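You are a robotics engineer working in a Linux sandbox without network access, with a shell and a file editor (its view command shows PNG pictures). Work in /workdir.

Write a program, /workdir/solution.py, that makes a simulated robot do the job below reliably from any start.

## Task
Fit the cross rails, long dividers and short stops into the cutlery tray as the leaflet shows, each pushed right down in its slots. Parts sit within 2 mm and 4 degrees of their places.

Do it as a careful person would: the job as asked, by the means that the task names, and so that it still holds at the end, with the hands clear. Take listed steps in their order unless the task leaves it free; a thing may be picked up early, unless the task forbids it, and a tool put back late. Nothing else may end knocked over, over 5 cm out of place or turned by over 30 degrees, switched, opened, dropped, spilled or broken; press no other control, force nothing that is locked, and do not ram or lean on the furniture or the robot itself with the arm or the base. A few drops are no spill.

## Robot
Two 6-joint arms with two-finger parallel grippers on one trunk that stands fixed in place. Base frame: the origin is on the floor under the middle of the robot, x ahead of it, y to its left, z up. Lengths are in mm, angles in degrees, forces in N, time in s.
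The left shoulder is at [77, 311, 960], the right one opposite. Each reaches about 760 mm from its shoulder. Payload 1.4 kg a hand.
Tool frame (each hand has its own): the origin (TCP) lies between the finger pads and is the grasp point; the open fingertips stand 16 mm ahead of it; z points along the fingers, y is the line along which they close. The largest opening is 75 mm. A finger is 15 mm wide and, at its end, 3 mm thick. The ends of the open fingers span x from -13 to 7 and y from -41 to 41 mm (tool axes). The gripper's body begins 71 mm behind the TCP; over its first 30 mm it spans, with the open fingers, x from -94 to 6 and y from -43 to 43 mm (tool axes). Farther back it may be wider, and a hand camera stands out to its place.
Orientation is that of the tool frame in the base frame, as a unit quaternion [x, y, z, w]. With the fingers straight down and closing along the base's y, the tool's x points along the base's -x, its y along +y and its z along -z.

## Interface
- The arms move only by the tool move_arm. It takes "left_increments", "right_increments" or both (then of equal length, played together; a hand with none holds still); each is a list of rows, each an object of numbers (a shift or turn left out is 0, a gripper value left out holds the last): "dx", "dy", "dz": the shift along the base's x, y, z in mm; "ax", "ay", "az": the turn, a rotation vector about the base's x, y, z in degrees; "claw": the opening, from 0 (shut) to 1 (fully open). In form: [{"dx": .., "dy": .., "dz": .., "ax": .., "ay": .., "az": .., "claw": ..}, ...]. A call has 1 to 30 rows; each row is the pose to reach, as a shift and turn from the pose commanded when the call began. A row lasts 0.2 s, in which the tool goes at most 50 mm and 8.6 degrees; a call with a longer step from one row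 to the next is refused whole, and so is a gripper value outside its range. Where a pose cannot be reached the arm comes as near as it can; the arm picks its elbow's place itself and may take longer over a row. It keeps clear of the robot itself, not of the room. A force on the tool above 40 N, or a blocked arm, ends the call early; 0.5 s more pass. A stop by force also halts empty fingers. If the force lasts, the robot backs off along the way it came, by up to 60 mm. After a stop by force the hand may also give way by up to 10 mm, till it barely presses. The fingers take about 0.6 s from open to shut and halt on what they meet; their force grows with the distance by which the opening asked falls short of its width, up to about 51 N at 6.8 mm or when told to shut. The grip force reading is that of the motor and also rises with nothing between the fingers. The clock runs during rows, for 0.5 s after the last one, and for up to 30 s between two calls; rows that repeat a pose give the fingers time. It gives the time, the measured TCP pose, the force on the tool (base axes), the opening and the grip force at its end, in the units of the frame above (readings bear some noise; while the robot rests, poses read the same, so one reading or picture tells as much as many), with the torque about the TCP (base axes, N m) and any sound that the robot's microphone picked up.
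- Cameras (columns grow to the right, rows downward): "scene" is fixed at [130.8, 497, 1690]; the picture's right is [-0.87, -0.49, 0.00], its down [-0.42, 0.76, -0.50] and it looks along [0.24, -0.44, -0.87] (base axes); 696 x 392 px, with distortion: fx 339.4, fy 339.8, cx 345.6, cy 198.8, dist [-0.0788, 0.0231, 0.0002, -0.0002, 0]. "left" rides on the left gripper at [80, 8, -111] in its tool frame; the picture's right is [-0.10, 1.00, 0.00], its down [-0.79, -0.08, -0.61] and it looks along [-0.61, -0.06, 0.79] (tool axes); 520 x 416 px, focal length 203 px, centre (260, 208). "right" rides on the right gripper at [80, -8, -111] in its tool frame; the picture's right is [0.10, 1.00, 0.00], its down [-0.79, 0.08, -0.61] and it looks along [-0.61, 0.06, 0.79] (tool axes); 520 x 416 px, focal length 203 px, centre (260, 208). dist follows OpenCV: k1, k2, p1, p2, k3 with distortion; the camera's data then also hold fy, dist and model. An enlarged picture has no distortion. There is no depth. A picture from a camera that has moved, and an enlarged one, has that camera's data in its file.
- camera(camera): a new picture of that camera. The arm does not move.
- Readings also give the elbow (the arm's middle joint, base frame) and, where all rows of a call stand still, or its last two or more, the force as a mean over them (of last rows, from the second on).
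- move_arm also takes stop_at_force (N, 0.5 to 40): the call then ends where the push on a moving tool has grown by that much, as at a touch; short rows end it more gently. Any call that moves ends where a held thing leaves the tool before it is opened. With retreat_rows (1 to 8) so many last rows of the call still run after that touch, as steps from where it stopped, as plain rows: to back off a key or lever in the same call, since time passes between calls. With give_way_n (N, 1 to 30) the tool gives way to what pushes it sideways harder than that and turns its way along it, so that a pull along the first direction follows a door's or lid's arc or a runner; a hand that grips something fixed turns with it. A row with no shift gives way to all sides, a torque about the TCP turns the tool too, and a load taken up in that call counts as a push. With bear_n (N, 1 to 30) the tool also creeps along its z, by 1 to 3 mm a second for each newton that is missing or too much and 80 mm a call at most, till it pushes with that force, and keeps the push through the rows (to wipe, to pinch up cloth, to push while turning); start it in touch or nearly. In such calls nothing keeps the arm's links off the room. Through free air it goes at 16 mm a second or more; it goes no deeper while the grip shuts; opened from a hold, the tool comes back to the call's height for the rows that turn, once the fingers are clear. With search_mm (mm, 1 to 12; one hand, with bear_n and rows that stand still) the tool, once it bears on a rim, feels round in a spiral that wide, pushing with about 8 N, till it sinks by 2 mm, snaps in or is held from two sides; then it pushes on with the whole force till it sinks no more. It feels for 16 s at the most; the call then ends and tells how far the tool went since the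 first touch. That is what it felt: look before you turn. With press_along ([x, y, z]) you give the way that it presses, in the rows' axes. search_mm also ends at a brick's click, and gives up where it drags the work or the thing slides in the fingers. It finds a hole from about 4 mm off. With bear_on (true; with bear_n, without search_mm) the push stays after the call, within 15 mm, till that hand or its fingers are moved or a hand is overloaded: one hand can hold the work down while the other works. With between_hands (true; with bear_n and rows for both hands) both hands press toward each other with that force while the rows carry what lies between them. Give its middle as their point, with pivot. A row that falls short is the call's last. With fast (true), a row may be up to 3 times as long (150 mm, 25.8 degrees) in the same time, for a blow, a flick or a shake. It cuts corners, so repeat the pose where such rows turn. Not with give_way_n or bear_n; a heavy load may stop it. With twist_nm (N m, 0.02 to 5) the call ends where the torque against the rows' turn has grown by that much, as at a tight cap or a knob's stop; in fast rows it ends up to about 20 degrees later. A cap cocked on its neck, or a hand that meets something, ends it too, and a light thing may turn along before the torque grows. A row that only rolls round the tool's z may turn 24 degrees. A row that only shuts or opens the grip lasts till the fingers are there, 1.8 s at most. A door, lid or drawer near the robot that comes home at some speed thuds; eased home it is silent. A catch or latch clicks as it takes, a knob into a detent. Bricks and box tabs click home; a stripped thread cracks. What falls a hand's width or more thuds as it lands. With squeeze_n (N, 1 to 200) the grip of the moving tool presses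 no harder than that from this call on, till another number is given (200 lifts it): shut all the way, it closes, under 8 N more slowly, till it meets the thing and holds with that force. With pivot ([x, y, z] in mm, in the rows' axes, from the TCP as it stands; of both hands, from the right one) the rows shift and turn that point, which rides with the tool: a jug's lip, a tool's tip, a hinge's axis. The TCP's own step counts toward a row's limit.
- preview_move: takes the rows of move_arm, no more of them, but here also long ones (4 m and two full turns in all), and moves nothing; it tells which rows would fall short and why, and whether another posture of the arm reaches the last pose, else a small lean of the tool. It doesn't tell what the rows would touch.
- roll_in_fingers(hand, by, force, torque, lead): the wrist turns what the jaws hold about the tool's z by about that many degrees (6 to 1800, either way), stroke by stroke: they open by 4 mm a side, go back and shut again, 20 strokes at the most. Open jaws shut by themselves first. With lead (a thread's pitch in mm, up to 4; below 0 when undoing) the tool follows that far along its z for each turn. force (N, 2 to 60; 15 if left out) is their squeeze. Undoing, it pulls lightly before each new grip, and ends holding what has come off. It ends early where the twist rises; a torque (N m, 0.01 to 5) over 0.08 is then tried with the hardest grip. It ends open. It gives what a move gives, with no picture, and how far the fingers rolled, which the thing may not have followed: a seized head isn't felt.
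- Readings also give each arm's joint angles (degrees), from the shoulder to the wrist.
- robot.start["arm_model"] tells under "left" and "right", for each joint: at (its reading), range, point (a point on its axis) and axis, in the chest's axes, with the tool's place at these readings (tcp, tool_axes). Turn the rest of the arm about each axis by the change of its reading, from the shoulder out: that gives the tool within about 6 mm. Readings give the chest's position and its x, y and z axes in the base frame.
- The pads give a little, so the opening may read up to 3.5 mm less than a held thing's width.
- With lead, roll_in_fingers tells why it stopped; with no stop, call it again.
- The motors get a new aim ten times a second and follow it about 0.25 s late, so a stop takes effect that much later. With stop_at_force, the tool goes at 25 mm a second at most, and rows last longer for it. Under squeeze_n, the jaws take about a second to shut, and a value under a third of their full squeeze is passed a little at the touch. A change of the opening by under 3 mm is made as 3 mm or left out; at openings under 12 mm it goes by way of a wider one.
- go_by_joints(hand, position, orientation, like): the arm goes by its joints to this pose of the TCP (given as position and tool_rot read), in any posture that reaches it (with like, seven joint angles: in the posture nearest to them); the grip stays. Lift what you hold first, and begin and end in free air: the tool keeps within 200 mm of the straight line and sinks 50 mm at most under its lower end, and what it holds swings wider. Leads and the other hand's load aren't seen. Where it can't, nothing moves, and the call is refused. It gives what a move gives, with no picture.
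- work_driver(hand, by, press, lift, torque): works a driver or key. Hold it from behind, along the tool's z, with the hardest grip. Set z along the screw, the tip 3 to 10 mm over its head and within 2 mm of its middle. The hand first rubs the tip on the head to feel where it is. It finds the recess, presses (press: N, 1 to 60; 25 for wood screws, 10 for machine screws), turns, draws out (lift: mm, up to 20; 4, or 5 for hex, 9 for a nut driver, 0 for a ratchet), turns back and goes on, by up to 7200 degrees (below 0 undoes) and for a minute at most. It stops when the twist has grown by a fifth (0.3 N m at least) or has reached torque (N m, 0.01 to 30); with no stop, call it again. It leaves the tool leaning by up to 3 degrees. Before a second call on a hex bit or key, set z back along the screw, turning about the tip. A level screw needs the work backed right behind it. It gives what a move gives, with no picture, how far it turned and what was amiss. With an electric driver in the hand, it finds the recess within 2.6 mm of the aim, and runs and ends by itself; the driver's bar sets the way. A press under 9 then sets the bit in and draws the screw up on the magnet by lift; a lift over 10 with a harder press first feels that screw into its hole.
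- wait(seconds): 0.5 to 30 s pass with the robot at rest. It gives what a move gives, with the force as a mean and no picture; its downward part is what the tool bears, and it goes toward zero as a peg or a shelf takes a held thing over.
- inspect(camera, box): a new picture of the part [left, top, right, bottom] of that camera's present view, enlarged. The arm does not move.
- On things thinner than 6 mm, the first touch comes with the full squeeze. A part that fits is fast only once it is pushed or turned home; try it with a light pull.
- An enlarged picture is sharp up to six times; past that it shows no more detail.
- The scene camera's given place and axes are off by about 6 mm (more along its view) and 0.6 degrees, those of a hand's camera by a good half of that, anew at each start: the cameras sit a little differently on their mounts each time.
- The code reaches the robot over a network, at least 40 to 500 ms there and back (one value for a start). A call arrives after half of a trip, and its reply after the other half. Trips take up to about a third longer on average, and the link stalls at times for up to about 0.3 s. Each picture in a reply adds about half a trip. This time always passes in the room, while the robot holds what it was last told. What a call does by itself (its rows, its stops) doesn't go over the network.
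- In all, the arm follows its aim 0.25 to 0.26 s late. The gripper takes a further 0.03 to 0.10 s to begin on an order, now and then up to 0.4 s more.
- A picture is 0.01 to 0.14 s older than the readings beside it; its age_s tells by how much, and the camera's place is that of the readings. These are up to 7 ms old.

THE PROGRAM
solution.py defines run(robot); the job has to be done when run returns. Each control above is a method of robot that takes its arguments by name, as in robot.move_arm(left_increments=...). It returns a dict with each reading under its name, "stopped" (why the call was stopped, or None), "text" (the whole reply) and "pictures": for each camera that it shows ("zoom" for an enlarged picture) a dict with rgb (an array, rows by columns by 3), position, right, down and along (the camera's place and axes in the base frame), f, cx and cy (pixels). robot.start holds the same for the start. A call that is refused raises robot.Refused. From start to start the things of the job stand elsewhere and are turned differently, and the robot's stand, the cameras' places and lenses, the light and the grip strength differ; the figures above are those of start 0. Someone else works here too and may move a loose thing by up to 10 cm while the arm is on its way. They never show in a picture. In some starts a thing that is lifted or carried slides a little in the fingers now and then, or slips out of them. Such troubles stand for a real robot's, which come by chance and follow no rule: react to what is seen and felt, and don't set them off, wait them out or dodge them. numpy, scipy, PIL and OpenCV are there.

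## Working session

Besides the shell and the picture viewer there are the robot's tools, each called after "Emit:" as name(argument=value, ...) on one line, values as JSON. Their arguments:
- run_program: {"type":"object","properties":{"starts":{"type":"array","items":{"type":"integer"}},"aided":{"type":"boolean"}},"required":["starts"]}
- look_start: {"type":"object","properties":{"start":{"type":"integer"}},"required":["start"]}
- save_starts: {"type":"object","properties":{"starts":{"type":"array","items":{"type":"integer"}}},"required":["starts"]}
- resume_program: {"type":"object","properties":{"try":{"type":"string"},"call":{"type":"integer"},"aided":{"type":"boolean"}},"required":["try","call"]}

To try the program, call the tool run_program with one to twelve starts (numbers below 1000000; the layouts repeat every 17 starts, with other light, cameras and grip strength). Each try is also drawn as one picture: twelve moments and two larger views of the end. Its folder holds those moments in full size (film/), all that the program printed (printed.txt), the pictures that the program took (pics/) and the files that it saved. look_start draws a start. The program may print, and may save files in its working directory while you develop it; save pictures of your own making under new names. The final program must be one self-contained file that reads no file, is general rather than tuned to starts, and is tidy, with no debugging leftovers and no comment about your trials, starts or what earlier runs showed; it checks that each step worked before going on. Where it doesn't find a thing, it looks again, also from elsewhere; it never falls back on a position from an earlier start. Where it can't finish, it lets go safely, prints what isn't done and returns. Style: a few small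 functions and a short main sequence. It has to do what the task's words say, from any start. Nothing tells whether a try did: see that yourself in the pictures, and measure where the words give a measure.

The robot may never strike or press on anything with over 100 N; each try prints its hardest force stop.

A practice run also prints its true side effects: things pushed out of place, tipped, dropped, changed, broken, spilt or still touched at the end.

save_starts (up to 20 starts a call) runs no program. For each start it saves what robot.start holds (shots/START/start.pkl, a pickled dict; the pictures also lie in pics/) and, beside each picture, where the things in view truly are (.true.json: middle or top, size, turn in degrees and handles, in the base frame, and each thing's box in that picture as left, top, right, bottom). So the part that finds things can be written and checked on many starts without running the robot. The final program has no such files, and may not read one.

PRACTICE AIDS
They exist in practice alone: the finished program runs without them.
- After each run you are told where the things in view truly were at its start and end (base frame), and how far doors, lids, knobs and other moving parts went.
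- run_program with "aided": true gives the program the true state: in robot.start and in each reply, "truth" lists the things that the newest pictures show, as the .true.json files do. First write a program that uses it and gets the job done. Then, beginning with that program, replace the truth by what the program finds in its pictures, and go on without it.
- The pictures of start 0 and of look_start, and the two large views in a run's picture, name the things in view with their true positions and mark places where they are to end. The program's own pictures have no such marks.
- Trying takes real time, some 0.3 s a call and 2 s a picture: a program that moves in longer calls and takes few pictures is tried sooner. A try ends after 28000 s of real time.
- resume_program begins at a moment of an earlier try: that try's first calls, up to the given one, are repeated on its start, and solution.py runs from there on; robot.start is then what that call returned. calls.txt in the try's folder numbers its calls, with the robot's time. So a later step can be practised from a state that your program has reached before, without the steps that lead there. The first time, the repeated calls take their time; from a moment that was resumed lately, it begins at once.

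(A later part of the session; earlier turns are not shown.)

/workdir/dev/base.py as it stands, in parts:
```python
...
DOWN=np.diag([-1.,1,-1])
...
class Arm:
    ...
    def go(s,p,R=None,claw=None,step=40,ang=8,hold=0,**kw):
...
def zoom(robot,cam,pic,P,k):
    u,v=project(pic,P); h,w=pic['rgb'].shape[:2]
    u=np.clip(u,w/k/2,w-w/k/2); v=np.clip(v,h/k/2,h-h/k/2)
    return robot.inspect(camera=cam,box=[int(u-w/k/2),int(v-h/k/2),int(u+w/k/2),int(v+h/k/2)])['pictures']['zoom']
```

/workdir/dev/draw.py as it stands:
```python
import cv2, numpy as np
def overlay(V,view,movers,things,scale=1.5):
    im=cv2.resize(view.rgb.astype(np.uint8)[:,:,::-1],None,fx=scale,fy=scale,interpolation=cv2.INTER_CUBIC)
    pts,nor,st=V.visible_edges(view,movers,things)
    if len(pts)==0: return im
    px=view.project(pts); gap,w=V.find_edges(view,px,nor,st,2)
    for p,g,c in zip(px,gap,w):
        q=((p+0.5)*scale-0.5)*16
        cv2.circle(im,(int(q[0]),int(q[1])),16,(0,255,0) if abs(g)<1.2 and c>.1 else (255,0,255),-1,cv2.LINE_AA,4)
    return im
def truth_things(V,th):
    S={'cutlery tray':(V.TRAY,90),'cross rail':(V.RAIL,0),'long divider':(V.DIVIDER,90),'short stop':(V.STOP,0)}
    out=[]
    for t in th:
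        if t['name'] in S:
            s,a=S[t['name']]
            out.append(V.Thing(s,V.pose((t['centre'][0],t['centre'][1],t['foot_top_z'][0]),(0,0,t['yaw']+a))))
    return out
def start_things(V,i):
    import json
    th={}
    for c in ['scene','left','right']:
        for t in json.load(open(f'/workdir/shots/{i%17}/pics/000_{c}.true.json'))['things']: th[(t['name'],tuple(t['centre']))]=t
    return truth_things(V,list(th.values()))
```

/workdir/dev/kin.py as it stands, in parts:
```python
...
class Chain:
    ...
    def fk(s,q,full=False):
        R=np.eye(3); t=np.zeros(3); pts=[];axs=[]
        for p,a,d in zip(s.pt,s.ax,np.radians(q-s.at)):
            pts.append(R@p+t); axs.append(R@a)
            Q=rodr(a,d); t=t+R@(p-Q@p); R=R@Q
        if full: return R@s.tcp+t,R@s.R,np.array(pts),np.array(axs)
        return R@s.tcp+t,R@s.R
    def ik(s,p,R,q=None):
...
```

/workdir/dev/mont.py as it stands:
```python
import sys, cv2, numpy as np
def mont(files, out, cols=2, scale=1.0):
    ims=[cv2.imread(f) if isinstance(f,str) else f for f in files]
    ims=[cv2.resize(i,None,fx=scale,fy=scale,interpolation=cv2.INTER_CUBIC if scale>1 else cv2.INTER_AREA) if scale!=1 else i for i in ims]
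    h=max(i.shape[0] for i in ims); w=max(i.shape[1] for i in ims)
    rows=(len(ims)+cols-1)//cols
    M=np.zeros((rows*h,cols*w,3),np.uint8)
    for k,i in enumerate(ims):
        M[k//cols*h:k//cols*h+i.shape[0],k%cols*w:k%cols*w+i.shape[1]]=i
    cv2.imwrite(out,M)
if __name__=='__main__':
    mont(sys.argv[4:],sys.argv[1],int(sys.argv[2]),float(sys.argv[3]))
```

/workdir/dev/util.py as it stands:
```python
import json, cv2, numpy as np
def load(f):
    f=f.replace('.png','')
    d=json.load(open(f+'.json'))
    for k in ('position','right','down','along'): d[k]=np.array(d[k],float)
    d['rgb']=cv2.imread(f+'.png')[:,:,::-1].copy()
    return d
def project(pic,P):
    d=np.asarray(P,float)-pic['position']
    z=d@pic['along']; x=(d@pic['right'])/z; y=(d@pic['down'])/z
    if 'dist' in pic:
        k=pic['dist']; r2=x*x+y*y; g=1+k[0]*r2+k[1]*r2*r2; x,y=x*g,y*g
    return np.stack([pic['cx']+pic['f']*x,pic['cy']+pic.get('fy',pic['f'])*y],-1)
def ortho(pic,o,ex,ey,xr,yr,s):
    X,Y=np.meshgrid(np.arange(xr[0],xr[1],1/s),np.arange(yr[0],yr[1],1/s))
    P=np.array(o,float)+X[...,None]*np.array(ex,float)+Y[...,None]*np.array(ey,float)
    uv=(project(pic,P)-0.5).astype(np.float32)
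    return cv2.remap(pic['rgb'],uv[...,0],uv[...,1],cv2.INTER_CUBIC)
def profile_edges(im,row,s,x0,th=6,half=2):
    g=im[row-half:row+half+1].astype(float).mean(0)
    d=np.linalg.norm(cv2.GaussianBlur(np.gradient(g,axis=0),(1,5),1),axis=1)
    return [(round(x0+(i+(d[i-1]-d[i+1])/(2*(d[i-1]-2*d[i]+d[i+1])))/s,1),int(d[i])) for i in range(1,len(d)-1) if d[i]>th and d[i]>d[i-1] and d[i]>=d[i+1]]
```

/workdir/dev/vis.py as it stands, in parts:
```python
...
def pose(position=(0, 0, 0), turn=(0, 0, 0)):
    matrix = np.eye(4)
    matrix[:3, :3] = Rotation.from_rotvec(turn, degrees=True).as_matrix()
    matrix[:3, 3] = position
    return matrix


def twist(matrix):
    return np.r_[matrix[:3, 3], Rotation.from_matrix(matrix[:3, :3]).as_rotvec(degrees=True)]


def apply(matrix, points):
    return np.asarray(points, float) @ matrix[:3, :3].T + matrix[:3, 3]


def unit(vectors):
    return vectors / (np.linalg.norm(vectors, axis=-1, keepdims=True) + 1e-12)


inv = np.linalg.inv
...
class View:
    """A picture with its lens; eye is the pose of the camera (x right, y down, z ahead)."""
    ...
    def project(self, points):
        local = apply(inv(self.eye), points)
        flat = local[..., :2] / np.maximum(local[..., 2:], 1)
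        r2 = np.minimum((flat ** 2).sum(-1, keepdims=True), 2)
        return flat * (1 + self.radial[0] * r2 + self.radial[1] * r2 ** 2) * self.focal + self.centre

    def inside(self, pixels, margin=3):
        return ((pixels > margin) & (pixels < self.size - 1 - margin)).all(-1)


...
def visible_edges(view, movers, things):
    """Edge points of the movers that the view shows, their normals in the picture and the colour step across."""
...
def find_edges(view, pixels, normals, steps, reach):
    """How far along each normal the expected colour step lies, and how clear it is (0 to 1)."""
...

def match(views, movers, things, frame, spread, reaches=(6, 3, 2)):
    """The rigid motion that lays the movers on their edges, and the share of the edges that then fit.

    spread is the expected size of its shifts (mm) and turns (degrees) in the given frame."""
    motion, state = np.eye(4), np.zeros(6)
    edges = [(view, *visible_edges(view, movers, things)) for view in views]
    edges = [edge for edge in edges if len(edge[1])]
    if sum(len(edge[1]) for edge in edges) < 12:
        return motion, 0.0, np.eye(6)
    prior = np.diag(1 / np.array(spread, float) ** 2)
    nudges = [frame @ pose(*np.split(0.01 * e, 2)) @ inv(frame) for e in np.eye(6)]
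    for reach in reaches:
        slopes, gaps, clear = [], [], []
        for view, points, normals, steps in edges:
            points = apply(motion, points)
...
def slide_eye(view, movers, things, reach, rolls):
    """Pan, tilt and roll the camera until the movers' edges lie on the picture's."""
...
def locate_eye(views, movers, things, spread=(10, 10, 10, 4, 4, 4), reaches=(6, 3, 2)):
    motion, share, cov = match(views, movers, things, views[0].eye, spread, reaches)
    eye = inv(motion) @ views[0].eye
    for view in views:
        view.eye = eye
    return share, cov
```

```bash
cd /workdir; cat > /tmp/t.py <<'EOF'
import sys,time,pickle; sys.path.insert(0,'dev')
import vis as V, numpy as np
from draw import *
from kin import *
from mont import mont
from scipy.optimize import least_squares
np.set_printoptions(precision=2,suppress=True,linewidth=200)
am,log=pickle.load(open('runs/007_start2/log.pkl','rb'))
T=start_things(V,2)
for t in T:
    if t.shape is V.STOP: t.pose[0,3]-=0.5
T=[t for t in T if t.pose[2,3]>744 or t.shape is V.TRAY]
C={s:Chain({'arm_model':am,'chest position':np.array([0,0,960.])},s) for s in('left','right')}
data=[]
for tag,side,r,p in log:
    v=V.View(p); e0=v.eye.copy()
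    V.slide_eye(v,T,T,7,(-4,-2,0,2,4))
    for k in range(3): sh,cov=V.locate_eye([v],T,T)
    tool=V.pose(r[side+'_position']); tool[:3,:3]=Rot.from_quat(r[side+'_tool_rot']).as_matrix()
    mount=V.inv(tool)@e0
    true=v.eye@V.inv(mount)
    q=np.array(r[side+'_joint angles'])[J]
    P,Q=C[side].fk(q)
    d=np.r_[true[:3,3]-tool[:3,3],V.twist(true@V.inv(tool))[3:]]
    print(tag,side,'%.2f'%sh,d,'sd',np.sqrt(np.diag(cov))[[0,3]],'fkerr',(P-tool[:3,3]), 'mount',V.twist(mount)[:3])
    data.append((tag,side,q,tool,e0,v.eye,cov,r[side+'_wrist_force']))
pickle.dump((am,data),open('/tmp/cal.pkl','wb'))
EOF
python3 /tmp/t.py
```

```text
pose right 0.85 [-5.28  2.2   5.22  0.05 -0.13 -1.65] sd [0.35 0.07] fkerr [-0.18  0.05 -0.5 ] mount [  80.44   -7.38 -111.18]
pose right 0.78 [-3.12  0.79  5.77 -0.39 -0.38 -1.87] sd [0.3  0.11] fkerr [-0.1  -0.42 -0.3 ] mount [  80.7    -7.77 -111.08]
pose right 0.88 [-5.32  2.07  5.89  0.17 -0.13 -1.74] sd [0.27 0.09] fkerr [-0.31  0.19 -0.45] mount [  81.     -7.34 -110.8 ]
pose right 0.87 [-6.48  1.65  3.85  0.22 -0.23 -1.53] sd [0.24 0.05] fkerr [0.07 0.19 0.59] mount [  80.55   -7.22 -111.18]
pose right 0.82 [-5.34 -0.3   1.54  0.41 -0.21 -1.66] sd [0.26 0.05] fkerr [ 0.5  -0.17  0.02] mount [  80.48   -7.37 -110.94]
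pose right 0.83 [-5.84 -3.83  2.91 -0.18  0.34 -1.64] sd [0.49 0.08] fkerr [-0.55  0.06 -0.31] mount [  80.33   -7.52 -111.05]
pose right 0.70 [-1.33 -7.8   3.95 -0.63 -0.01 -1.94] sd [0.35 0.08] fkerr [0.07 0.2  0.27] mount [  79.85   -7.84 -111.23]
pose right 0.83 [-2.42 -9.53  2.2  -0.91  0.54 -1.75] sd [0.46 0.06] fkerr [-0.11  0.3   0.41] mount [  79.91   -7.67 -110.61]
pose right 0.82 [-3.04 -8.84  1.67 -0.87  0.85 -1.58] sd [0.35 0.05] fkerr [ 0.28 -0.13  0.22] mount [  80.7    -7.84 -111.15]
pose right 0.67 [-2.41 -4.08  5.64 -0.52 -0.15 -1.7 ] sd [0.47 0.07] fkerr [-0.16  0.14  0.18] mount [  80.24   -7.79 -110.93]
pose right 0.76 [-3.93  1.02  6.01 -0.33 -0.38 -1.61] sd [0.42 0.08] fkerr [ 0.08 -0.23 -0.13] mount [  80.48   -7.36 -110.89]
pose right 0.89 [-7.3   2.19  5.18  0.57 -0.04 -1.57] sd [0.34 0.11] fkerr [-0.15 -0.48 -0.29] mount [  80.82   -7.43 -110.85]
small right 0.81 [-4.13  0.05  4.07  0.06 -0.36 -1.71] sd [0.18 0.05] fkerr [0.17 0.12 0.14] mount [  81.79   -6.82 -111.51]
small right 0.81 [-4.38 -0.75  3.26 -0.03 -0.27 -1.88] sd [0.18 0.05] fkerr [ 0.04  0.01 -0.39] mount [  80.38   -7.02 -111.65]
small right 0.81 [-4.24 -0.68  3.75  0.02 -0.31 -1.86] sd [0.17 0.05] fkerr [-0.23  0.23  0.06] mount [  80.59   -7.22 -111.29]
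small right 0.81 [-5.62  1.03  3.61 -0.04 -0.29 -1.64] sd [0.17 0.04] fkerr [ 0.15 -0.27 -0.28] mount [  80.5    -7.52 -111.08]
small right 0.81 [-5.51  0.88  3.68 -0.03 -0.3  -1.64] sd [0.18 0.04] fkerr [ 0.14 -0.39  0.22] mount [  80.67   -7.22 -111.38]
small right 0.82 [-5.57  1.33  3.79 -0.01 -0.34 -1.64] sd [0.17 0.05] fkerr [-0.31  0.06 -0.21] mount [  80.72   -7.41 -111.33]
small right 0.83 [-5.51  1.19  3.86  0.   -0.34 -1.66] sd [0.18 0.05] fkerr [0.24 0.51 0.37] mount [  80.68   -7.2  -111.43]
small right 0.82 [-4.33 -0.06  3.75 -0.03 -0.3  -1.79] sd [0.17 0.05] fkerr [ 0.16 -0.54  0.15] mount [  80.85   -7.71 -111.25]
small right 0.81 [-4.14 -0.71  3.91 -0.03 -0.31 -1.85] sd [0.17 0.05] fkerr [-0.12  0.11  0.48] mount [  80.79   -7.02 -111.42]
small right 0.80 [-4.31 -0.5   4.11 -0.   -0.28 -1.87] sd [0.17 0.05] fkerr [ 0.06 -0.05  0.38] mount [  80.33   -7.42 -111.08]
small right 0.80 [-4.34 -0.33  4.18  0.02 -0.31 -1.82] sd [0.17 0.05] fkerr [-0.04 -0.45  0.22] mount [  80.78   -7.22 -111.44]
small right 0.81 [-4.19 -0.48  3.75 -0.04 -0.27 -1.82] sd [0.17 0.05] fkerr [-0.34 -0.49 -0.49] mount [  80.79   -7.62 -111.14]
small right 0.81 [-4.52 -0.49  3.94 -0.   -0.32 -1.82] sd [0.17 0.05] fkerr [ 0.46 -0.14  0.18] mount [  80.84   -7.12 -110.99]
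small right 0.82 [-4.61 -0.44  3.84  0.02 -0.23 -1.91] sd [0.17 0.05] fkerr [ 0.27 -0.22  0.33] mount [  80.51   -7.4  -110.9 ]
small right 0.81 [-4.94  0.35  3.78 -0.01 -0.28 -1.71] sd [0.18 0.05] fkerr [-0.32  0.09 -0.32] mount [  80.69   -7.54 -111.19]
press right 0.74 [-4.1  -0.46  3.78 -0.07 -0.34 -1.75] sd [0.11 0.04] fkerr [-0.2   0.05 -0.13] mount [  80.8    -7.48 -111.14]
press right 0.73 [-3.96 -0.95  4.05 -0.09 -0.3  -1.8 ] sd [0.11 0.04] fkerr [-0.39 -0.16 -0.07] mount [  80.6    -7.09 -110.91]
press right 0.73 [-3.97 -0.81  4.34 -0.08 -0.31 -1.79] sd [0.12 0.04] fkerr [-0.33 -0.   -0.48] mount [  80.6    -7.09 -110.91]
press right 0.73 [-4.04 -0.45  4.64 -0.06 -0.34 -1.75] sd [0.11 0.04] fkerr [-0.43  0.12  0.02] mount [  80.55   -7.39 -111.09]
press right 0.73 [-3.95 -0.6   4.92 -0.06 -0.34 -1.76] sd [0.11 0.04] fkerr [-0.26 -0.02 -0.38] mount [  80.55   -7.49 -111.09]
press right 0.73 [-3.7  -0.82  5.3  -0.04 -0.37 -1.79] sd [0.1  0.03] fkerr [-0.16 -0.12  0.02] mount [  80.66   -7.4  -111.11]
drag right 0.76 [-3.54 -1.34  5.06 -0.13 -0.41 -1.8 ] sd [0.11 0.04] fkerr [0.18 0.03 0.59] mount [  80.42   -7.22 -111.43]
drag right 0.77 [-3.22 -1.81  5.24 -0.25 -0.54 -1.79] sd [0.1  0.03] fkerr [-0.06 -0.29 -0.28] mount [  80.45   -7.35 -110.9 ]
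drag right 0.78 [-2.89 -2.1   4.75 -0.37 -0.61 -1.79] sd [0.11 0.04] fkerr [0.58 0.02 0.45] mount [  80.51   -7.31 -111.43]
drag right 0.77 [-2.66 -2.11  5.03 -0.44 -0.66 -1.78] sd [0.11 0.04] fkerr [0.1  0.43 0.38] mount [  80.64   -7.62 -111.18]
pose left 0.79 [ 2.64  0.35 -4.97  0.3   0.52  0.48] sd [0.29 0.07] fkerr [0.34 0.01 0.39] mount [  80.18    8.08 -110.34]
pose left 0.54 [-0.27 -0.28 -5.56  0.63  0.6   0.79] sd [0.25 0.05] fkerr [-0.04 -0.03 -0.22] mount [  81.      7.41 -110.58]
pose left 0.64 [-0.7  -2.42 -5.06  0.46  0.71  0.54] sd [0.3  0.04] fkerr [ 0.15 -0.36 -0.34] mount [  80.79    7.74 -110.49]
pose left 0.73 [-1.08 -3.46 -4.71  0.34  0.84  0.51] sd [0.21 0.05] fkerr [-0.07  0.13 -0.42] mount [  81.26    8.   -111.26]
pose left 0.74 [-1.68 -2.94 -6.26  0.61  0.89  0.45] sd [0.18 0.04] fkerr [0.32 0.3  0.1 ] mount [  80.6     7.95 -110.87]
pose left 0.80 [-0.68 -0.85 -7.01  0.76  0.9   0.43] sd [0.67 0.07] fkerr [-0.17  0.48  0.1 ] mount [  80.7     7.96 -111.36]
pose left 0.72 [ 2.99  0.47 -6.27  0.74  0.74  0.61] sd [0.26 0.05] fkerr [-0.18 -0.32 -0.03] mount [  80.89    7.89 -110.46]
pose left 0.82 [ 4.88  3.26 -5.92  0.73  0.54  0.57] sd [0.23 0.06] fkerr [0.16 0.06 0.28] mount [  80.6     8.15 -110.54]
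pose left 0.64 [ 2.93  0.13 -5.88  0.75  0.42  0.52] sd [0.34 0.07] fkerr [-0.18  0.26 -0.19] mount [  80.5     8.3  -110.74]
```

```bash
cd /workdir; cat dev/base.py > solution.py; cat >> solution.py <<'EOF'
import pickle
def run(robot):
    R=Arm(robot,'right'); L=Arm(robot,'left')
    s=robot.start['pictures']['scene']
    log=[]
    L.go([250,400,1000],DOWN)
    for h,c in ((0,1.0),(0,0.0),(90,0.0),(90,0.4)):
        R.go((400,-40,900),tool(h,0),claw=c,hold=4)
        z=zoom(robot,'scene',s,(400,-40,945),4)
        w=robot.inspect(camera='right',box=[173,130,347,269])['pictures']['zoom']
        log.append((R.r,z,w))
    pickle.dump(log,open('log.pkl','wb'))
EOF
```

```text
(no output)
```

Emit:
run_program(starts=[5])

```text
start 5: the program ran to its end; ended at 16 s after 13 calls; force stops 0; side effects: none; picture: runs/008_start5/film.png
truly, at the start (base frame, mm): cutlery tray middle [445.0, 35.0, 768.0], turned -90.0 degrees; cross rail middle [445.0, -120.0, 756.0], turned 0.0 degrees; cross rail middle [445.0, -160.0, 756.0], turned 0.0 degrees; long divider middle [445.0, -200.0, 770.0], turned -90.0 degrees; long divider middle [445.0, -240.0, 770.0], turned -90.0 degrees; long divider middle [434.0, -307.0, 765.0], turned -87.0 degrees; short stop middle [363.0, 207.0, 770.0], turned -90.0 degrees; short stop middle [418.0, 207.0, 770.0], turned -90.0 degrees; short stop middle [473.0, 207.0, 770.0], turned -90.0 degrees; short stop middle [528.0, 207.0, 770.0], turned -90.0 degrees; brown mailer right inner wall middle [395.0, 334.0, 741.0], turned to 0.0 degrees (shut 90.0, open 0.0); brown mailer right wall top middle [395.0, 367.0, 741.0], turned to 0.0 degrees (shut 90.0, open 0.0); brown mailer right front ear middle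 [309.0, 410.0, 741.0], turned to -0.0 degrees (shut 90.0, open 0.0); brown mailer right outer wall middle [395.0, 401.0, 741.0], turned to -0.0 degrees (shut 90.0, open 0.0); brown mailer right back ear middle [481.0, 410.0, 741.0], turned to 0.0 degrees (shut 90.0, open 0.0)
truly, at the end (base frame, mm): cutlery tray middle [445.0, 35.0, 768.0], turned -90.0 degrees; cross rail middle [445.0, -120.0, 756.0], turned 0.0 degrees; cross rail middle [445.0, -160.0, 756.0], turned 0.0 degrees; long divider middle [445.0, -200.0, 770.0], turned -90.0 degrees; long divider middle [445.0, -240.0, 770.0], turned -90.0 degrees; long divider middle [434.0, -307.0, 765.0], turned -87.0 degrees; short stop middle [363.0, 207.0, 770.0], turned -90.0 degrees; short stop middle [418.0, 207.0, 770.0], turned -90.0 degrees; short stop middle [473.0, 207.0, 770.0], turned -90.0 degrees; short stop middle [528.0, 207.0, 770.0], turned -90.0 degrees; brown mailer right front ear middle [309.0, 410.0, 741.0], turned to -0.0 degrees (shut 90.0, open 0.0); brown mailer front wall middle [308.0, 520.0, 741.0], turned to 0.0 degrees (shut 90.0, open 0.0); brown mailer right outer wall middle [395.0, 401.0, 741.0], turned to -0.0 degrees (shut 90.0, open 0.0); brown mailer right wall top middle [395.0, 367.0, 741.0], turned to 0.0 degrees (shut 90.0, open 0.0); brown mailer right inner wall middle [395.0, 334.0, 741.0], turned to 0.0 degrees (shut 90.0, open 0.0); brown mailer middle [395.0, 520.0, 741.0], turned -90.0 degrees
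truly, parts that move: brown mailer right inner wall turns from 90 (shut) to 0 (open) degrees: 0 at the start, 0 to 0 on the way, 0 at the end; brown mailer right wall top turns from 90 (shut) to 0 (open) degrees: 0 at the start, 0 to 0 on the way, 0 at the end; brown mailer right front ear turns from 90 (shut) to 0 (open) degrees: -0 at the start, -0 to -0 on the way, -0 at the end; brown mailer right outer wall turns from 90 (shut) to 0 (open) degrees: -0 at the start, -0 to -0 on the way, -0 at the end; brown mailer right back ear turns from 90 (shut) to 0 (open) degrees: 0 at the start, 0 to 0 on the way, 0 at the end; brown mailer front wall turns from 90 (shut) to 0 (open) degrees: 0 at the start, 0 to 0 on the way, 0 at the end
left cmd [ 250.  400. 1000.] err [-2.  -1.3  1.7] [-0.23 -0.23  0.11] F [-0.8, -0.9, -1.1] w 74.9 None
right cmd [400. -40. 900.] err [-0.5 -1.6  1.4] [ 0.23 -0.11  0.23] F [-2.4, -1.4, -1.5] w 74.9 None
right cmd [400. -40. 900.] err [ 0.5 -0.1 -0.6] [-0.11  0.   -0.34] F [-0.7, 1.0, 0.1] w 0.0 None
right cmd [400. -40. 900.] err [ 0.8  0.6 -1.3] [-0.32  0.   -0.32] F [2.8, 2.6, -0.3] w 0.0 None
right cmd [400. -40. 900.] err [-0.4  0.9 -1.7] [-0.08 -0.08  0.  ] F [1.4, 1.1, 0.9] w 29.9 None
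```

```bash
cd /workdir; cat > /tmp/t.py <<'EOF'
import sys,pickle; sys.path.insert(0,'dev')
from util import *
from mont import mont
from scipy.spatial.transform import Rotation as Rot
log=pickle.load(open('runs/008_start5/log.pkl','rb'))
ims=[]
for k,(r,z,w) in enumerate(log):
    p=np.array(r['right_position']); Q=Rot.from_quat(r['right_tool_rot']).as_matrix()
    ex=Q[:,0] if k<2 else Q[:,1]
    im=ortho(z,p,ex,Q[:,2],(-100,110) if k<2 else (-60,60),(-140,30),3)
    im=(255*(im/255.)**0.5).astype(np.uint8)[:,:,::-1].copy()
    im[::30,::30]=(0,0,255); im[::30,1::30]=(0,0,255);im[1::30,::30]=(0,0,255)
    ims.append(im)
a=np.hstack(ims[1:]); b=np.hstack([(255*(l[2]['rgb']/255.)**0.6).astype(np.uint8)[:,:,::-1] for l in (log[0],log[1],log[3])])
mont([a,b],'/tmp/a.png',1,1)
EOF
python3 /tmp/t.py
```

```text
(no output)
```

View /tmp/a.png

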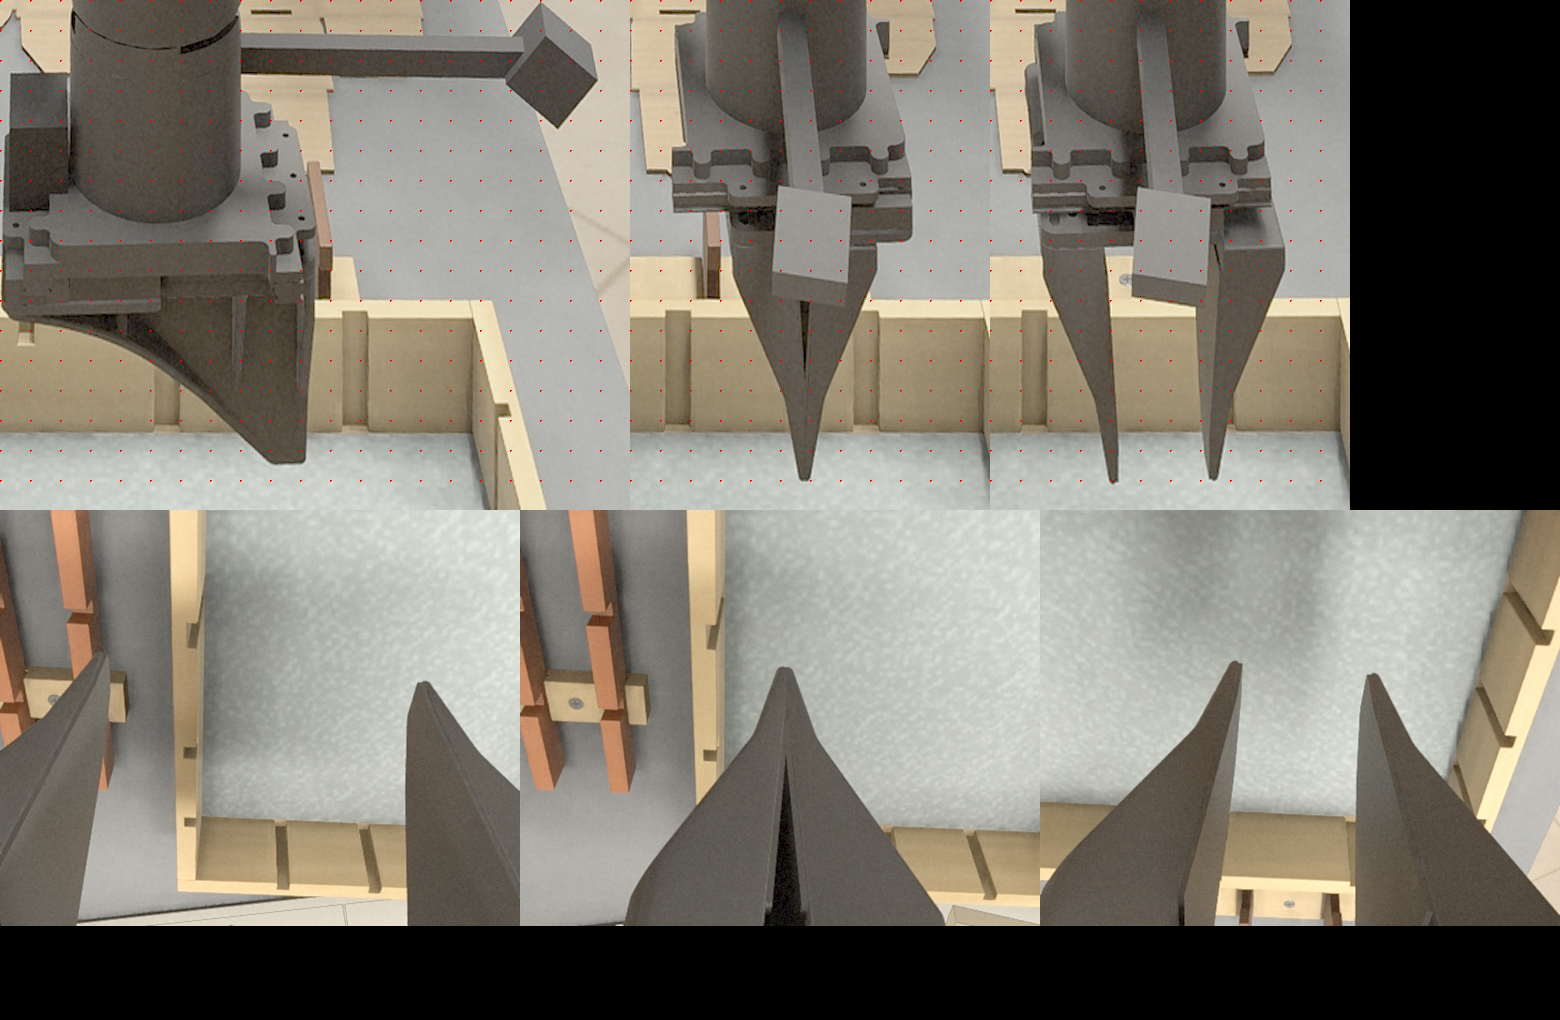

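```bash
cd /workdir; cat > /tmp/t.py <<'EOF'
import sys,pickle; sys.path.insert(0,'dev')
import vis as V, numpy as np, cv2
from scipy.spatial.transform import Rotation as Rot
from scipy.optimize import least_squares
from mont import mont
np.set_printoptions(precision=2,suppress=True,linewidth=200)
S=[]
for i in range(17):
    r=pickle.load(open(f'shots/{i}/start.pkl','rb'))
    for side in('left','right'):
        v=V.View(r['pictures'][side])
        tool=V.pose(r[side+'_position']); tool[:3,:3]=Rot.from_quat(r[side+'_tool_rot']).as_matrix()
        v.eye=V.inv(tool)@v.eye
        S.append((v,r[side+'_gripper_width'],side))
for side in('left','right'):
    M=np.array([V.twist(v.eye) for v,w,s in S if s==side]); print(side,M.mean(0),M.std(0))
ims=[]
for side in('left','right'):
    m=np.mean([v.rgb for v,w,s in S if s==side],0)
    v=[v for v,w,s in S if s==side][0]
    k=4
    im=cv2.resize(np.uint8(255*(m/255)**.6)[:,:,::-1],None,fx=k,fy=k,interpolation=cv2.INTER_CUBIC)
    for sg in(1,-1):
        P=np.array([(x,sg*(37.5+y),z) for z,xb,xf,t in((16,-8,4,2.5),(-12,-38,5,6),(-55,-90,6,24)) for x in(xb,xf) for y in(0,t)])
        for p in v.project(P): cv2.circle(im,tuple(np.int32((p+.5)*k)),3,(0,0,255),-1)
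    ims.append(im[150*k:400*k,80*k:440*k])
mont(ims,'/tmp/a.png',1,0.7)
EOF
python3 /tmp/t.py
```

```text
left [  80.5     7.71 -110.68  -28.45  -31.36   91.79] [0.36 0.33 0.16 0.06 0.08 0.07]
right [  80.54   -8.11 -111.14  -30.57  -27.71   81.09] [0.44 0.49 0.2  0.07 0.1  0.06]
```

View /tmp/a.png

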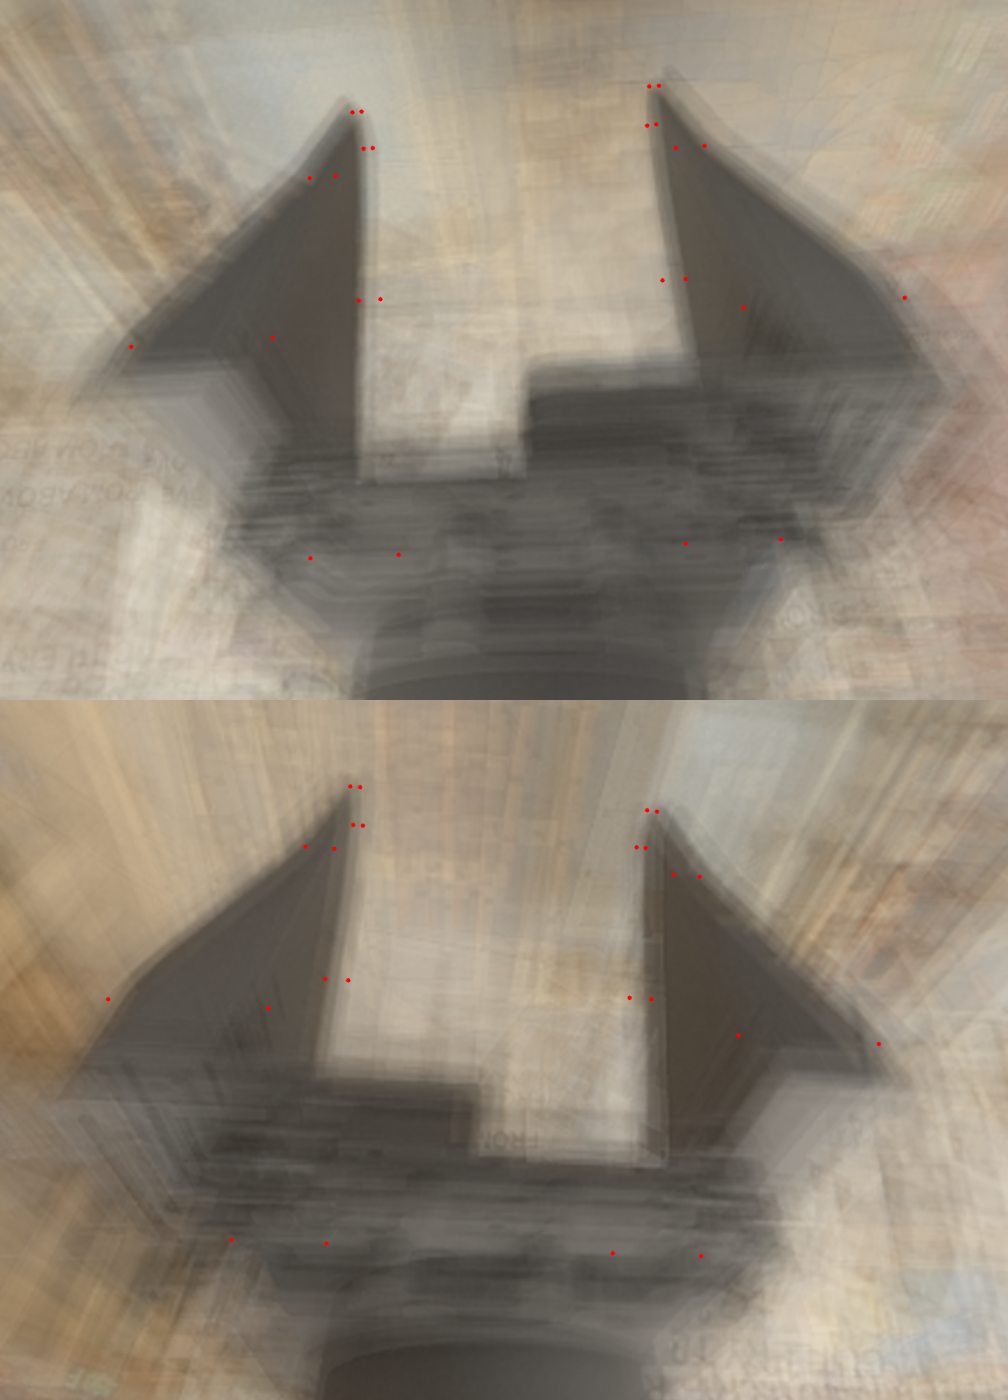

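```bash
cd /workdir; cat > /tmp/t.py <<'EOF'
import sys,time,pickle; sys.path.insert(0,'dev')
import vis as V, numpy as np
from kin import *
from scipy.optimize import least_squares
np.set_printoptions(precision=2,suppress=True,linewidth=200)
am,data=pickle.load(open('/tmp/cal.pkl','rb'))
C={s:Chain({'arm_model':am,'chest position':np.array([0,0,960.])},s) for s in('left','right')}
def FK(c,q):
    P,Q=c.fk(q); M=np.eye(4); M[:3,:3]=Q; M[:3,3]=P; return M
for side in('right','left'):
    D=[d for d in data if d[1]==side and d[0]=='pose']
    mount=V.inv(D[0][3])@D[0][4]
    c=C[side]
    qs=[c.ik((d[4]@V.inv(mount))[:3,3],(d[4]@V.inv(mount))[:3,:3],d[2])[0] for d in D]
    def res(x,idx,base):
        out=[]
        for i in idx:
            pred=V.pose(x[12:15]*base)@FK(c,qs[i]+x[:6])@mount@V.pose(x[6:9],x[9:12])
            out.append(V.twist(V.inv(D[i][5])@pred)*[1,1,1,4,4,4])
        return np.array(out)
    for idx in (range(len(D)),[0,4,7]):
        r=least_squares(lambda x:np.r_[res(x,idx,1).ravel(),x/np.r_[[2]*6,[2.5]*3,[.3]*3,[10]*3]],np.zeros(15))
        print(side,r.x); print(np.abs(res(r.x,range(len(D)),1)/[1,1,1,4,4,4]).max(0), (res(r.x,range(len(D)),1)/[1,1,1,4,4,4]).std(0))
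am,log=pickle.load(open('runs/007_start2/log.pkl','rb'))
c=C['right']
P=[l for l in log if l[0] in('press','drag')]
off=[(0,0,-6*i) for i in range(6)]+[(0,6*i,-30) for i in range(1,5)]
def st(l):
    r=l[2]; q=np.array(r['right_joint angles'])[J]; p,Q,pts,axs=c.fk(q,True)
    tau=np.cross(axs,p-pts)@np.array(r['right_wrist_force'])/1000+axs@np.array(r['right_moment'])
    return q,p,Q,tau
q0,p0,Q0,t0=st(P[0])
for l,o in zip(P,off):
    q,p,Q,t=st(l); qa=c.ik(p0+o,Q0,q0)[0]
    print('defl',q-qa,'tau',t-t0,'K',(t-t0)/np.radians(q-qa+1e-9))
EOF
python3 /tmp/t.py
```

```text
right [ 0.04  0.22  0.49 -0.61  0.65  1.75  1.62  0.35 -7.02  0.04  0.16  0.12 -0.35 -0.43  3.57]
[1.39 1.52 1.51 0.3  0.22 0.15] [0.6  0.8  0.74 0.19 0.12 0.09]
right [-0.19  0.26  0.51 -0.58  0.65  1.56  1.75 -2.42 -5.12  0.11  0.19  0.13 -1.49  0.13  6.91]
[1.59 2.45 2.52 0.46 0.24 0.14] [0.81 1.06 0.94 0.2  0.14 0.08]
left [ 0.07 -0.01  0.44  0.44  0.34  0.56  0.23  0.88  3.73 -0.05  0.05  0.02  3.37 -0.2  -2.25]
[1.04 1.46 1.22 0.2  0.19 0.21] [0.59 0.64 0.68 0.11 0.11 0.09]
left [-0.39  0.14  0.27  0.5   0.31  0.06  0.65  1.73  4.25 -0.1  -0.06 -0.07  0.69 -3.11 -2.51]
[1.21 1.66 1.95 0.2  0.35 0.14] [0.69 0.8  0.8  0.11 0.15 0.08]
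defl [0. 0. 0. 0. 0. 0.] tau [0. 0. 0. 0. 0. 0.] K [0. 0. 0. 0. 0. 0.]
defl [ 0.1  -0.2   0.02  0.18 -0.    0.1 ] tau [ 0.02 -1.02 -0.59 -0.09 -0.04  0.1 ] K [    8.64   289.3  -1692.49   -29.93  9126.04    55.75]
defl [ 0.1  -0.83 -0.21  1.05  0.    0.1 ] tau [-0.2  -1.34 -0.42  0.21  0.05 -0.03] K [  -112.88     92.12    113.58     11.45 697425.18    -17.49]
defl [ 0.1  -1.58 -0.42  2.    0.    0.  ] tau [-0.13 -2.68 -0.86  0.41  0.08 -0.01] K [   -74.72     97.49    117.49     11.77 259052.03  -5282.69]
defl [ 0.1  -2.24 -0.6   2.84  0.    0.  ] tau [ 0.24 -4.17 -1.79  0.3  -0.06  0.01] K [    136.16     106.85     171.74       6.11 -101981.77    7134.06]
defl [ 0.1  -3.02 -0.74  3.76  0.    0.  ] tau [ 0.16 -4.31 -1.29  0.76 -0.06 -0.02] K [    89.99     81.87     99.11     11.56 -56869.13  -5729.14]
defl [-0.18 -3.06 -0.76  4.53  0.48 -0.58] tau [-0.26 -4.13 -0.94  1.07  0.12 -0.1 ] K [83.27 77.28 70.39 13.56 14.05  9.64]
defl [-0.35 -3.02 -0.64  5.17  1.07 -1.15] tau [-0.31 -3.96 -0.62  1.29  0.15 -0.16] K [50.77 75.   55.33 14.25  7.95  7.85]
defl [-0.52 -3.11 -0.58  5.79  1.86 -1.41] tau [-0.72 -4.53 -1.04  1.2   0.4  -0.22] K [ 79.71  83.5  103.35  11.87  12.24   8.83]
defl [-0.67 -3.12 -0.47  6.49  2.45 -1.76] tau [-1.14 -3.97 -0.23  1.7   0.56 -0.33] K [98.17 72.95 28.34 15.01 13.19 10.7 ]
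```

```bash
cd /workdir; python3 - <<'EOF'
s=open('dev/vis.py').read()
s=s.replace('''def match(views, movers, things, frame, spread, reaches=(6, 3, 2)):''','''def match(views, movers, things, frame, spread, reaches=(6, 3, 2)):
    return fit_edges([(view, *visible_edges(view, movers, things)) for view in views], frame, spread, reaches)


def fit_edges(edges, frame, spread, reaches):''').replace('''    edges = [(view, *visible_edges(view, movers, things)) for view in views]
''','')
open('dev/vis.py','w').write(s)
EOF
cat > /tmp/t.py <<'EOF'
import sys,pickle; sys.path.insert(0,'dev')
import vis as V, numpy as np, cv2
from scipy.spatial.transform import Rotation as Rot
from scipy.optimize import least_squares
from mont import mont
np.set_printoptions(precision=2,suppress=True,linewidth=200)
def mk(r,p,side):
    v=V.View(p)
    tool=V.pose(r[side+'_position']); tool[:3,:3]=Rot.from_quat(r[side+'_tool_rot']).as_matrix()
    v.eye=V.inv(tool)@v.eye
    return v,r[side+'_gripper_width']
S=[]
for i in range(17):
    r=pickle.load(open(f'shots/{i}/start.pkl','rb'))
    for side in('left','right'): S.append([mk(r,r['pictures'][side],side)])
log=pickle.load(open('runs/008_start5/log.pkl','rb'))
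Z=[mk(r,w,'right') for r,z,w in log]
for v,w in Z: v.eye=Z[0][0].eye
S.append(Z)
# outline: outer-front edge from base to tip, tip, inner-back edge
O=np.array([(5,20,-48),(5,6,-12),(5,2.3,16),(5,0,16),(-6,0,16),(-34,1,-12)],float)
def edges(v,w,O):
    pts=[];nor=[]
    for sg in(1,-1):
        L=(O+[0,w/2,0])*[1,sg,1]
        for k,n in((0,12),(1,14),(2,4),(4,14)):
            if k==4 and w<20: continue
            a,b=L[k],L[k+1]
            t=np.linspace(.12,.88,n)[:,None]; P=a+t*(b-a)
            d=V.unit(v.project(b)-v.project(a)); pts.append(P); nor.append(np.tile(d[::-1]*(1,-1)*(-sg),(n,1)))
    pts=np.vstack(pts);nor=np.vstack(nor)
    return v,pts,nor,np.full((len(pts),3),.577)
ms=[np.eye(4)]*len(S)
for it in range(4):
    obs=[]
    for i,G in enumerate(S):
        E=[edges(v,w,O) for v,w in G]
        m,sh,cov=V.fit_edges(E,G[0][0].eye,(3,3,5,.3,.3,.3),(10,6,3,2) if len(G)==1 else (20,10,6,3,2))
        ms[i]=m
        if it==3: print(i,'%.2f'%sh,V.apply(m,[0,0,10])-[0,0,10],np.sqrt(np.diag(cov))[:3])
        for (v,pts,nor,st),(_,w) in zip(E,G):
            px=v.project(V.apply(m,pts)); g,c=V.find_edges(v,px,nor,st,3)
            obs.append((v,w,m,px+g[:,None]*nor,nor,c*v.inside(px)))
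    def res(x):
        return np.concatenate([c*((v.project(V.apply(m,edges(v,w,O+x.reshape(-1,3))[1]))-t)*nor).sum(1) for v,w,m,t,nor,c in obs]+[x*0.5])
    O=O+least_squares(res,np.zeros(O.size),loss='cauchy',f_scale=.5).x.reshape(-1,3)
    mean=np.median([V.apply(m,[0,0,10])-[0,0,10] for m in ms],0); mean[1]=0; O+=mean
print(O)
ims=[]
for v,w in Z[0],Z[3]:
    im=np.uint8(255*(v.rgb/255)**.6)[:,:,::-1].copy()
    _,pts,nor,st=edges(v,w,O)
    for p,n in zip(v.project(V.apply(ms[-1],pts)),nor): cv2.line(im,tuple(np.int32(p+.5)),tuple(np.int32(p+.5+5*n)),(0,0,255))
    ims.append(im)
mont(ims,'/tmp/a.png',2,1)
EOF
python3 /tmp/t.py
```

```text
0 1.00 [ 7.17  1.31 -3.74] [0.68 0.5  0.53]
1 1.00 [ 5.46 -1.54 -4.37] [0.67 0.5  0.5 ]
2 1.00 [ 7.92  1.73 -7.7 ] [0.67 0.46 0.48]
3 0.61 [-0.54  2.99  3.52] [0.8  0.84 1.85]
4 0.93 [ 4.05  0.91 -5.2 ] [0.69 0.48 0.57]
5 1.00 [-2.3  -0.75  6.34] [0.73 0.56 0.62]
6 1.00 [1.81 0.12 0.5 ] [0.71 0.52 0.59]
7 0.99 [ 1.91  0.52 -1.79] [0.69 0.51 0.58]
8 0.99 [-1.09  1.13  1.82] [0.72 0.54 0.57]
9 0.99 [ 2.25 -2.29 -2.37] [0.69 0.5  0.61]
10 1.00 [-3.91  1.3   5.11] [0.73 0.55 0.6 ]
11 0.99 [-0.18  0.94  0.47] [0.72 0.52 0.64]
12 1.00 [ 2.08 -4.45  4.21] [0.71 0.54 0.62]
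13 0.99 [-0.81 -2.3  -1.59] [0.71 0.53 0.57]
14 0.99 [-2.46 -1.67  4.55] [0.74 0.64 0.59]
15 1.00 [ 6.07  1.47 -5.36] [0.68 0.47 0.5 ]
16 0.99 [ 1.35 -0.65 -0.07] [0.7  0.51 0.54]
17 1.00 [-2.42  0.34  2.  ] [0.72 0.56 0.61]
18 1.00 [ 5.55  0.61 -5.8 ] [0.67 0.49 0.54]
19 0.98 [-5.4  -3.27  0.1 ] [0.72 0.55 0.63]
20 0.99 [-0.75 -1.52 -3.04] [0.69 0.51 0.54]
21 0.99 [-1.53 -0.08 -2.09] [0.71 0.5  0.57]
22 1.00 [-4.73  1.13  3.25] [0.73 0.53 0.63]
23 0.99 [-0.83  1.89  0.6 ] [0.71 0.52 0.59]
24 0.99 [ 6.48  1.13 -5.17] [0.68 0.51 0.55]
25 1.00 [-1.93  1.55  6.14] [0.72 0.54 0.65]
26 0.95 [-4.37  0.91  2.79] [0.72 0.54 0.6 ]
27 1.00 [ 2.04 -6.19 -1.73] [0.71 0.53 0.55]
28 0.99 [0.52 0.63 1.92] [0.71 0.52 0.55]
29 0.98 [-1.34 -1.59 -3.46] [0.7  0.52 0.59]
30 1.00 [ 1.93 -1.16 -5.12] [0.68 0.49 0.57]
31 1.00 [0.53 1.78 5.31] [0.72 0.54 0.61]
32 1.00 [-1.57 -1.29 -0.02] [0.7  0.51 0.56]
33 1.00 [-1.84  2.1  -4.67] [0.7  0.49 0.56]
34 0.61 [ 0.23  0.65 -0.36] [0.17 0.24 0.22]
[[  7.34  20.77 -49.05]
 [  7.06   6.38 -14.22]
 [  6.86   1.85  11.95]
 [  5.     0.7   15.38]
 [ -2.56  -0.61  15.97]
 [-30.23   0.15 -15.69]]
```

View /tmp/a.png

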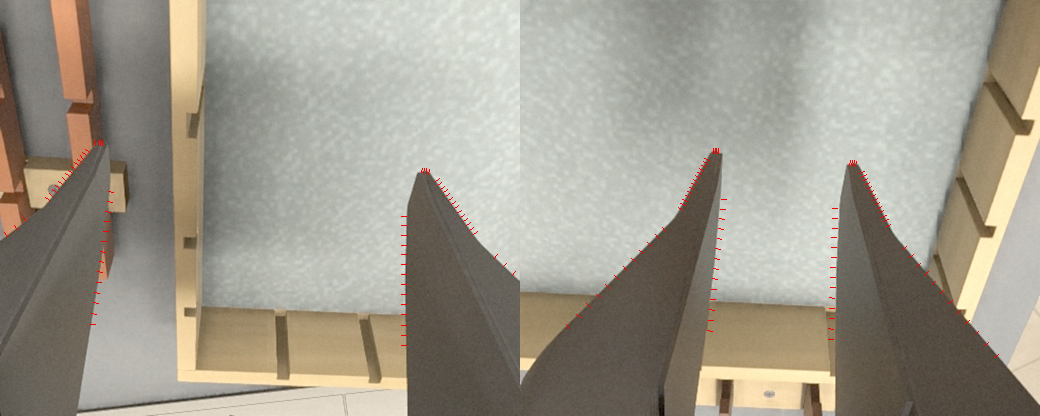

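```bash
cd /workdir; cat > /tmp/t.py <<'EOF'
import sys,time,pickle; sys.path.insert(0,'dev')
import vis as V, numpy as np
from kin import *
from draw import *
from util import ortho, load
np.set_printoptions(precision=0,suppress=True,linewidth=200)
st=pickle.load(open('shots/0/start.pkl','rb'))
C={s:Chain(st,s) for s in('left','right')}
def G(shape,g,d,k,lean):
    M=np.eye(4); M[:3,:3]=tool(180*k,lean); M[:3,3]=(g*(1-2*k),0,shape.size[2]-d); return M
def ok(side,M,lift):
    el=[]
    for h in (-8,lift):
        q,e=C[side].ik(M[:3,3]+[0,0,h],M[:3,:3])
        if e>1 or (q<C[side].rng[:,0]+4).any() or (q>C[side].rng[:,1]-4).any(): return 0
        el.append(q[2])
    return min(el)
seats=[(V.RAIL,V.pose((x,0,6),(0,0,90))) for x in(-90,-10)]+[(V.DIVIDER,V.pose((0,y,6))) for y in(51.5,0,-51.5)]+[(V.STOP,V.pose((x,y,6),(0,0,90))) for x,y in((95,77.25),(50,25.75),(95,-25.75),(50,-77.25))]
def minlean(shape,P,side,g):
    out=[]
    for k in(0,1):
        for lean in range(0,50,5):
            if ok(side,P@G(shape,g,3,k,lean),70)>30: out.append('%s%d:%d'%(side[0],k,lean)); break
    return out
for i,shift in((0,0),(0,60),(8,0),(8,40),(1,0),(6,0),(13,0)):
    T=start_things(V,i); tray=T[0].pose@V.pose((-shift,0,0))
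    print('start',i,shift,tray[:2,3])
    gg={V.RAIL:-26,V.DIVIDER:-50,V.STOP:0}
    print('  seats',' | '.join(','.join(sum([minlean(s,tray@P,side,gg[s]) for side in C],[])) for s,P in seats))
    if not shift: print('  picks',' | '.join(','.join(sum([minlean(t.shape,t.pose,side,gg[t.shape]) for side in C],[])) for t in T[1:]))
p=load('shots/14/pics/000_scene')
im=ortho(p,(0,0,740),(0,-1,0),(-1,0,0),(-400,500),(-950,-250),1)
im[::50,::10]=(255,0,0); im[::10,::50]=(255,0,0)
import cv2; cv2.imwrite('/tmp/a.png',im[:,:,::-1])
EOF
python3 /tmp/t.py
```

```text
start 0 0 [545.  35.]
  seats l1:0,r0:5 | l1:20,r0:35 | l0:5,r0:35 | l0:15,r0:25 | l0:20,r0:15 |  |  |  | 
  picks l0:45,r0:5 | r0:5 | r0:0 | r0:0 | r0:0 | l0:0,l1:0 | l0:0,l1:0 | l0:35 | 
start 0 60 [485.  35.]
  seats l1:0,r0:0 | l1:0,r0:15 | l0:0,r0:25 | l0:0,r0:10 | l0:5,r0:0 |  | l1:25,r0:45 |  | l1:45,r0:30
start 8 0 [445.  35.]
  seats l1:0,r0:0 | l1:0,r0:0 | l0:0,r0:15 | l0:0,r0:0 | l0:0,r0:0 | l0:0,l1:15 | l1:5,r0:35 | l1:35,r0:40 | l1:30,r0:10
  picks l0:25,r0:0 | l0:40,r0:0 | r0:0 | r0:0 | r0:0 | l0:0,l1:0,r1:35 | l0:0,l1:0,r1:45 | l0:0,l1:0 | l0:0,l1:0
start 8 40 [405.  35.]
  seats l1:0,r0:0 | l1:0,r0:0 | l0:0,r0:5 | l0:0,r0:0 | l0:0,r0:0 | l0:0,l1:0,r0:45 | l1:0,r0:20 | l1:20,r0:25 | l1:20,r0:0
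start 1 0 [ 345. -165.]
  seats l1:5,r0:0 | l1:15,r0:0,r1:0 | l0:0,r0:0 | l0:20,r0:0 | r0:0 | l1:25,r0:0,r1:0 | l1:25,r0:0,r1:0 | l1:45,r0:0,r1:0 | l1:45,r0:0,r1:0
  picks r0:0 | r0:0 | r0:0 | r0:0 | r0:0 | l0:0,r1:0 | l0:0,r1:0 | l0:0,r1:0 | l0:0,r1:0
start 6 0 [ 393. -185.]
  seats l1:15,r0:0,r1:0 | l1:25,r0:0,r1:0 | l0:15,r0:0 | l0:35,r0:0 | r0:0 | l1:40,r0:0,r1:0 | l1:40,r0:0,r1:0 | r0:0,r1:0 | r0:0,r1:0
  picks r0:0 | r0:0 | r0:0 | r0:0 | r0:0 | l0:0,r1:0 | l0:0,r1:0 | l0:0,r1:0 | l0:0,r1:0
start 13 0 [396. 163.]
  seats l1:0,r0:0,r1:0 | l1:0 | l0:0,r0:20 | l0:0,l1:0,r0:15 | l0:0,l1:0,r0:15 | l1:0 | l1:0 | l1:0 | l1:0
  picks l0:0,l1:0,r0:20 | r0:20 | r0:20 | r0:20 | r0:25 | l0:0,r1:30 | l0:0 | l0:0 | l0:0
```

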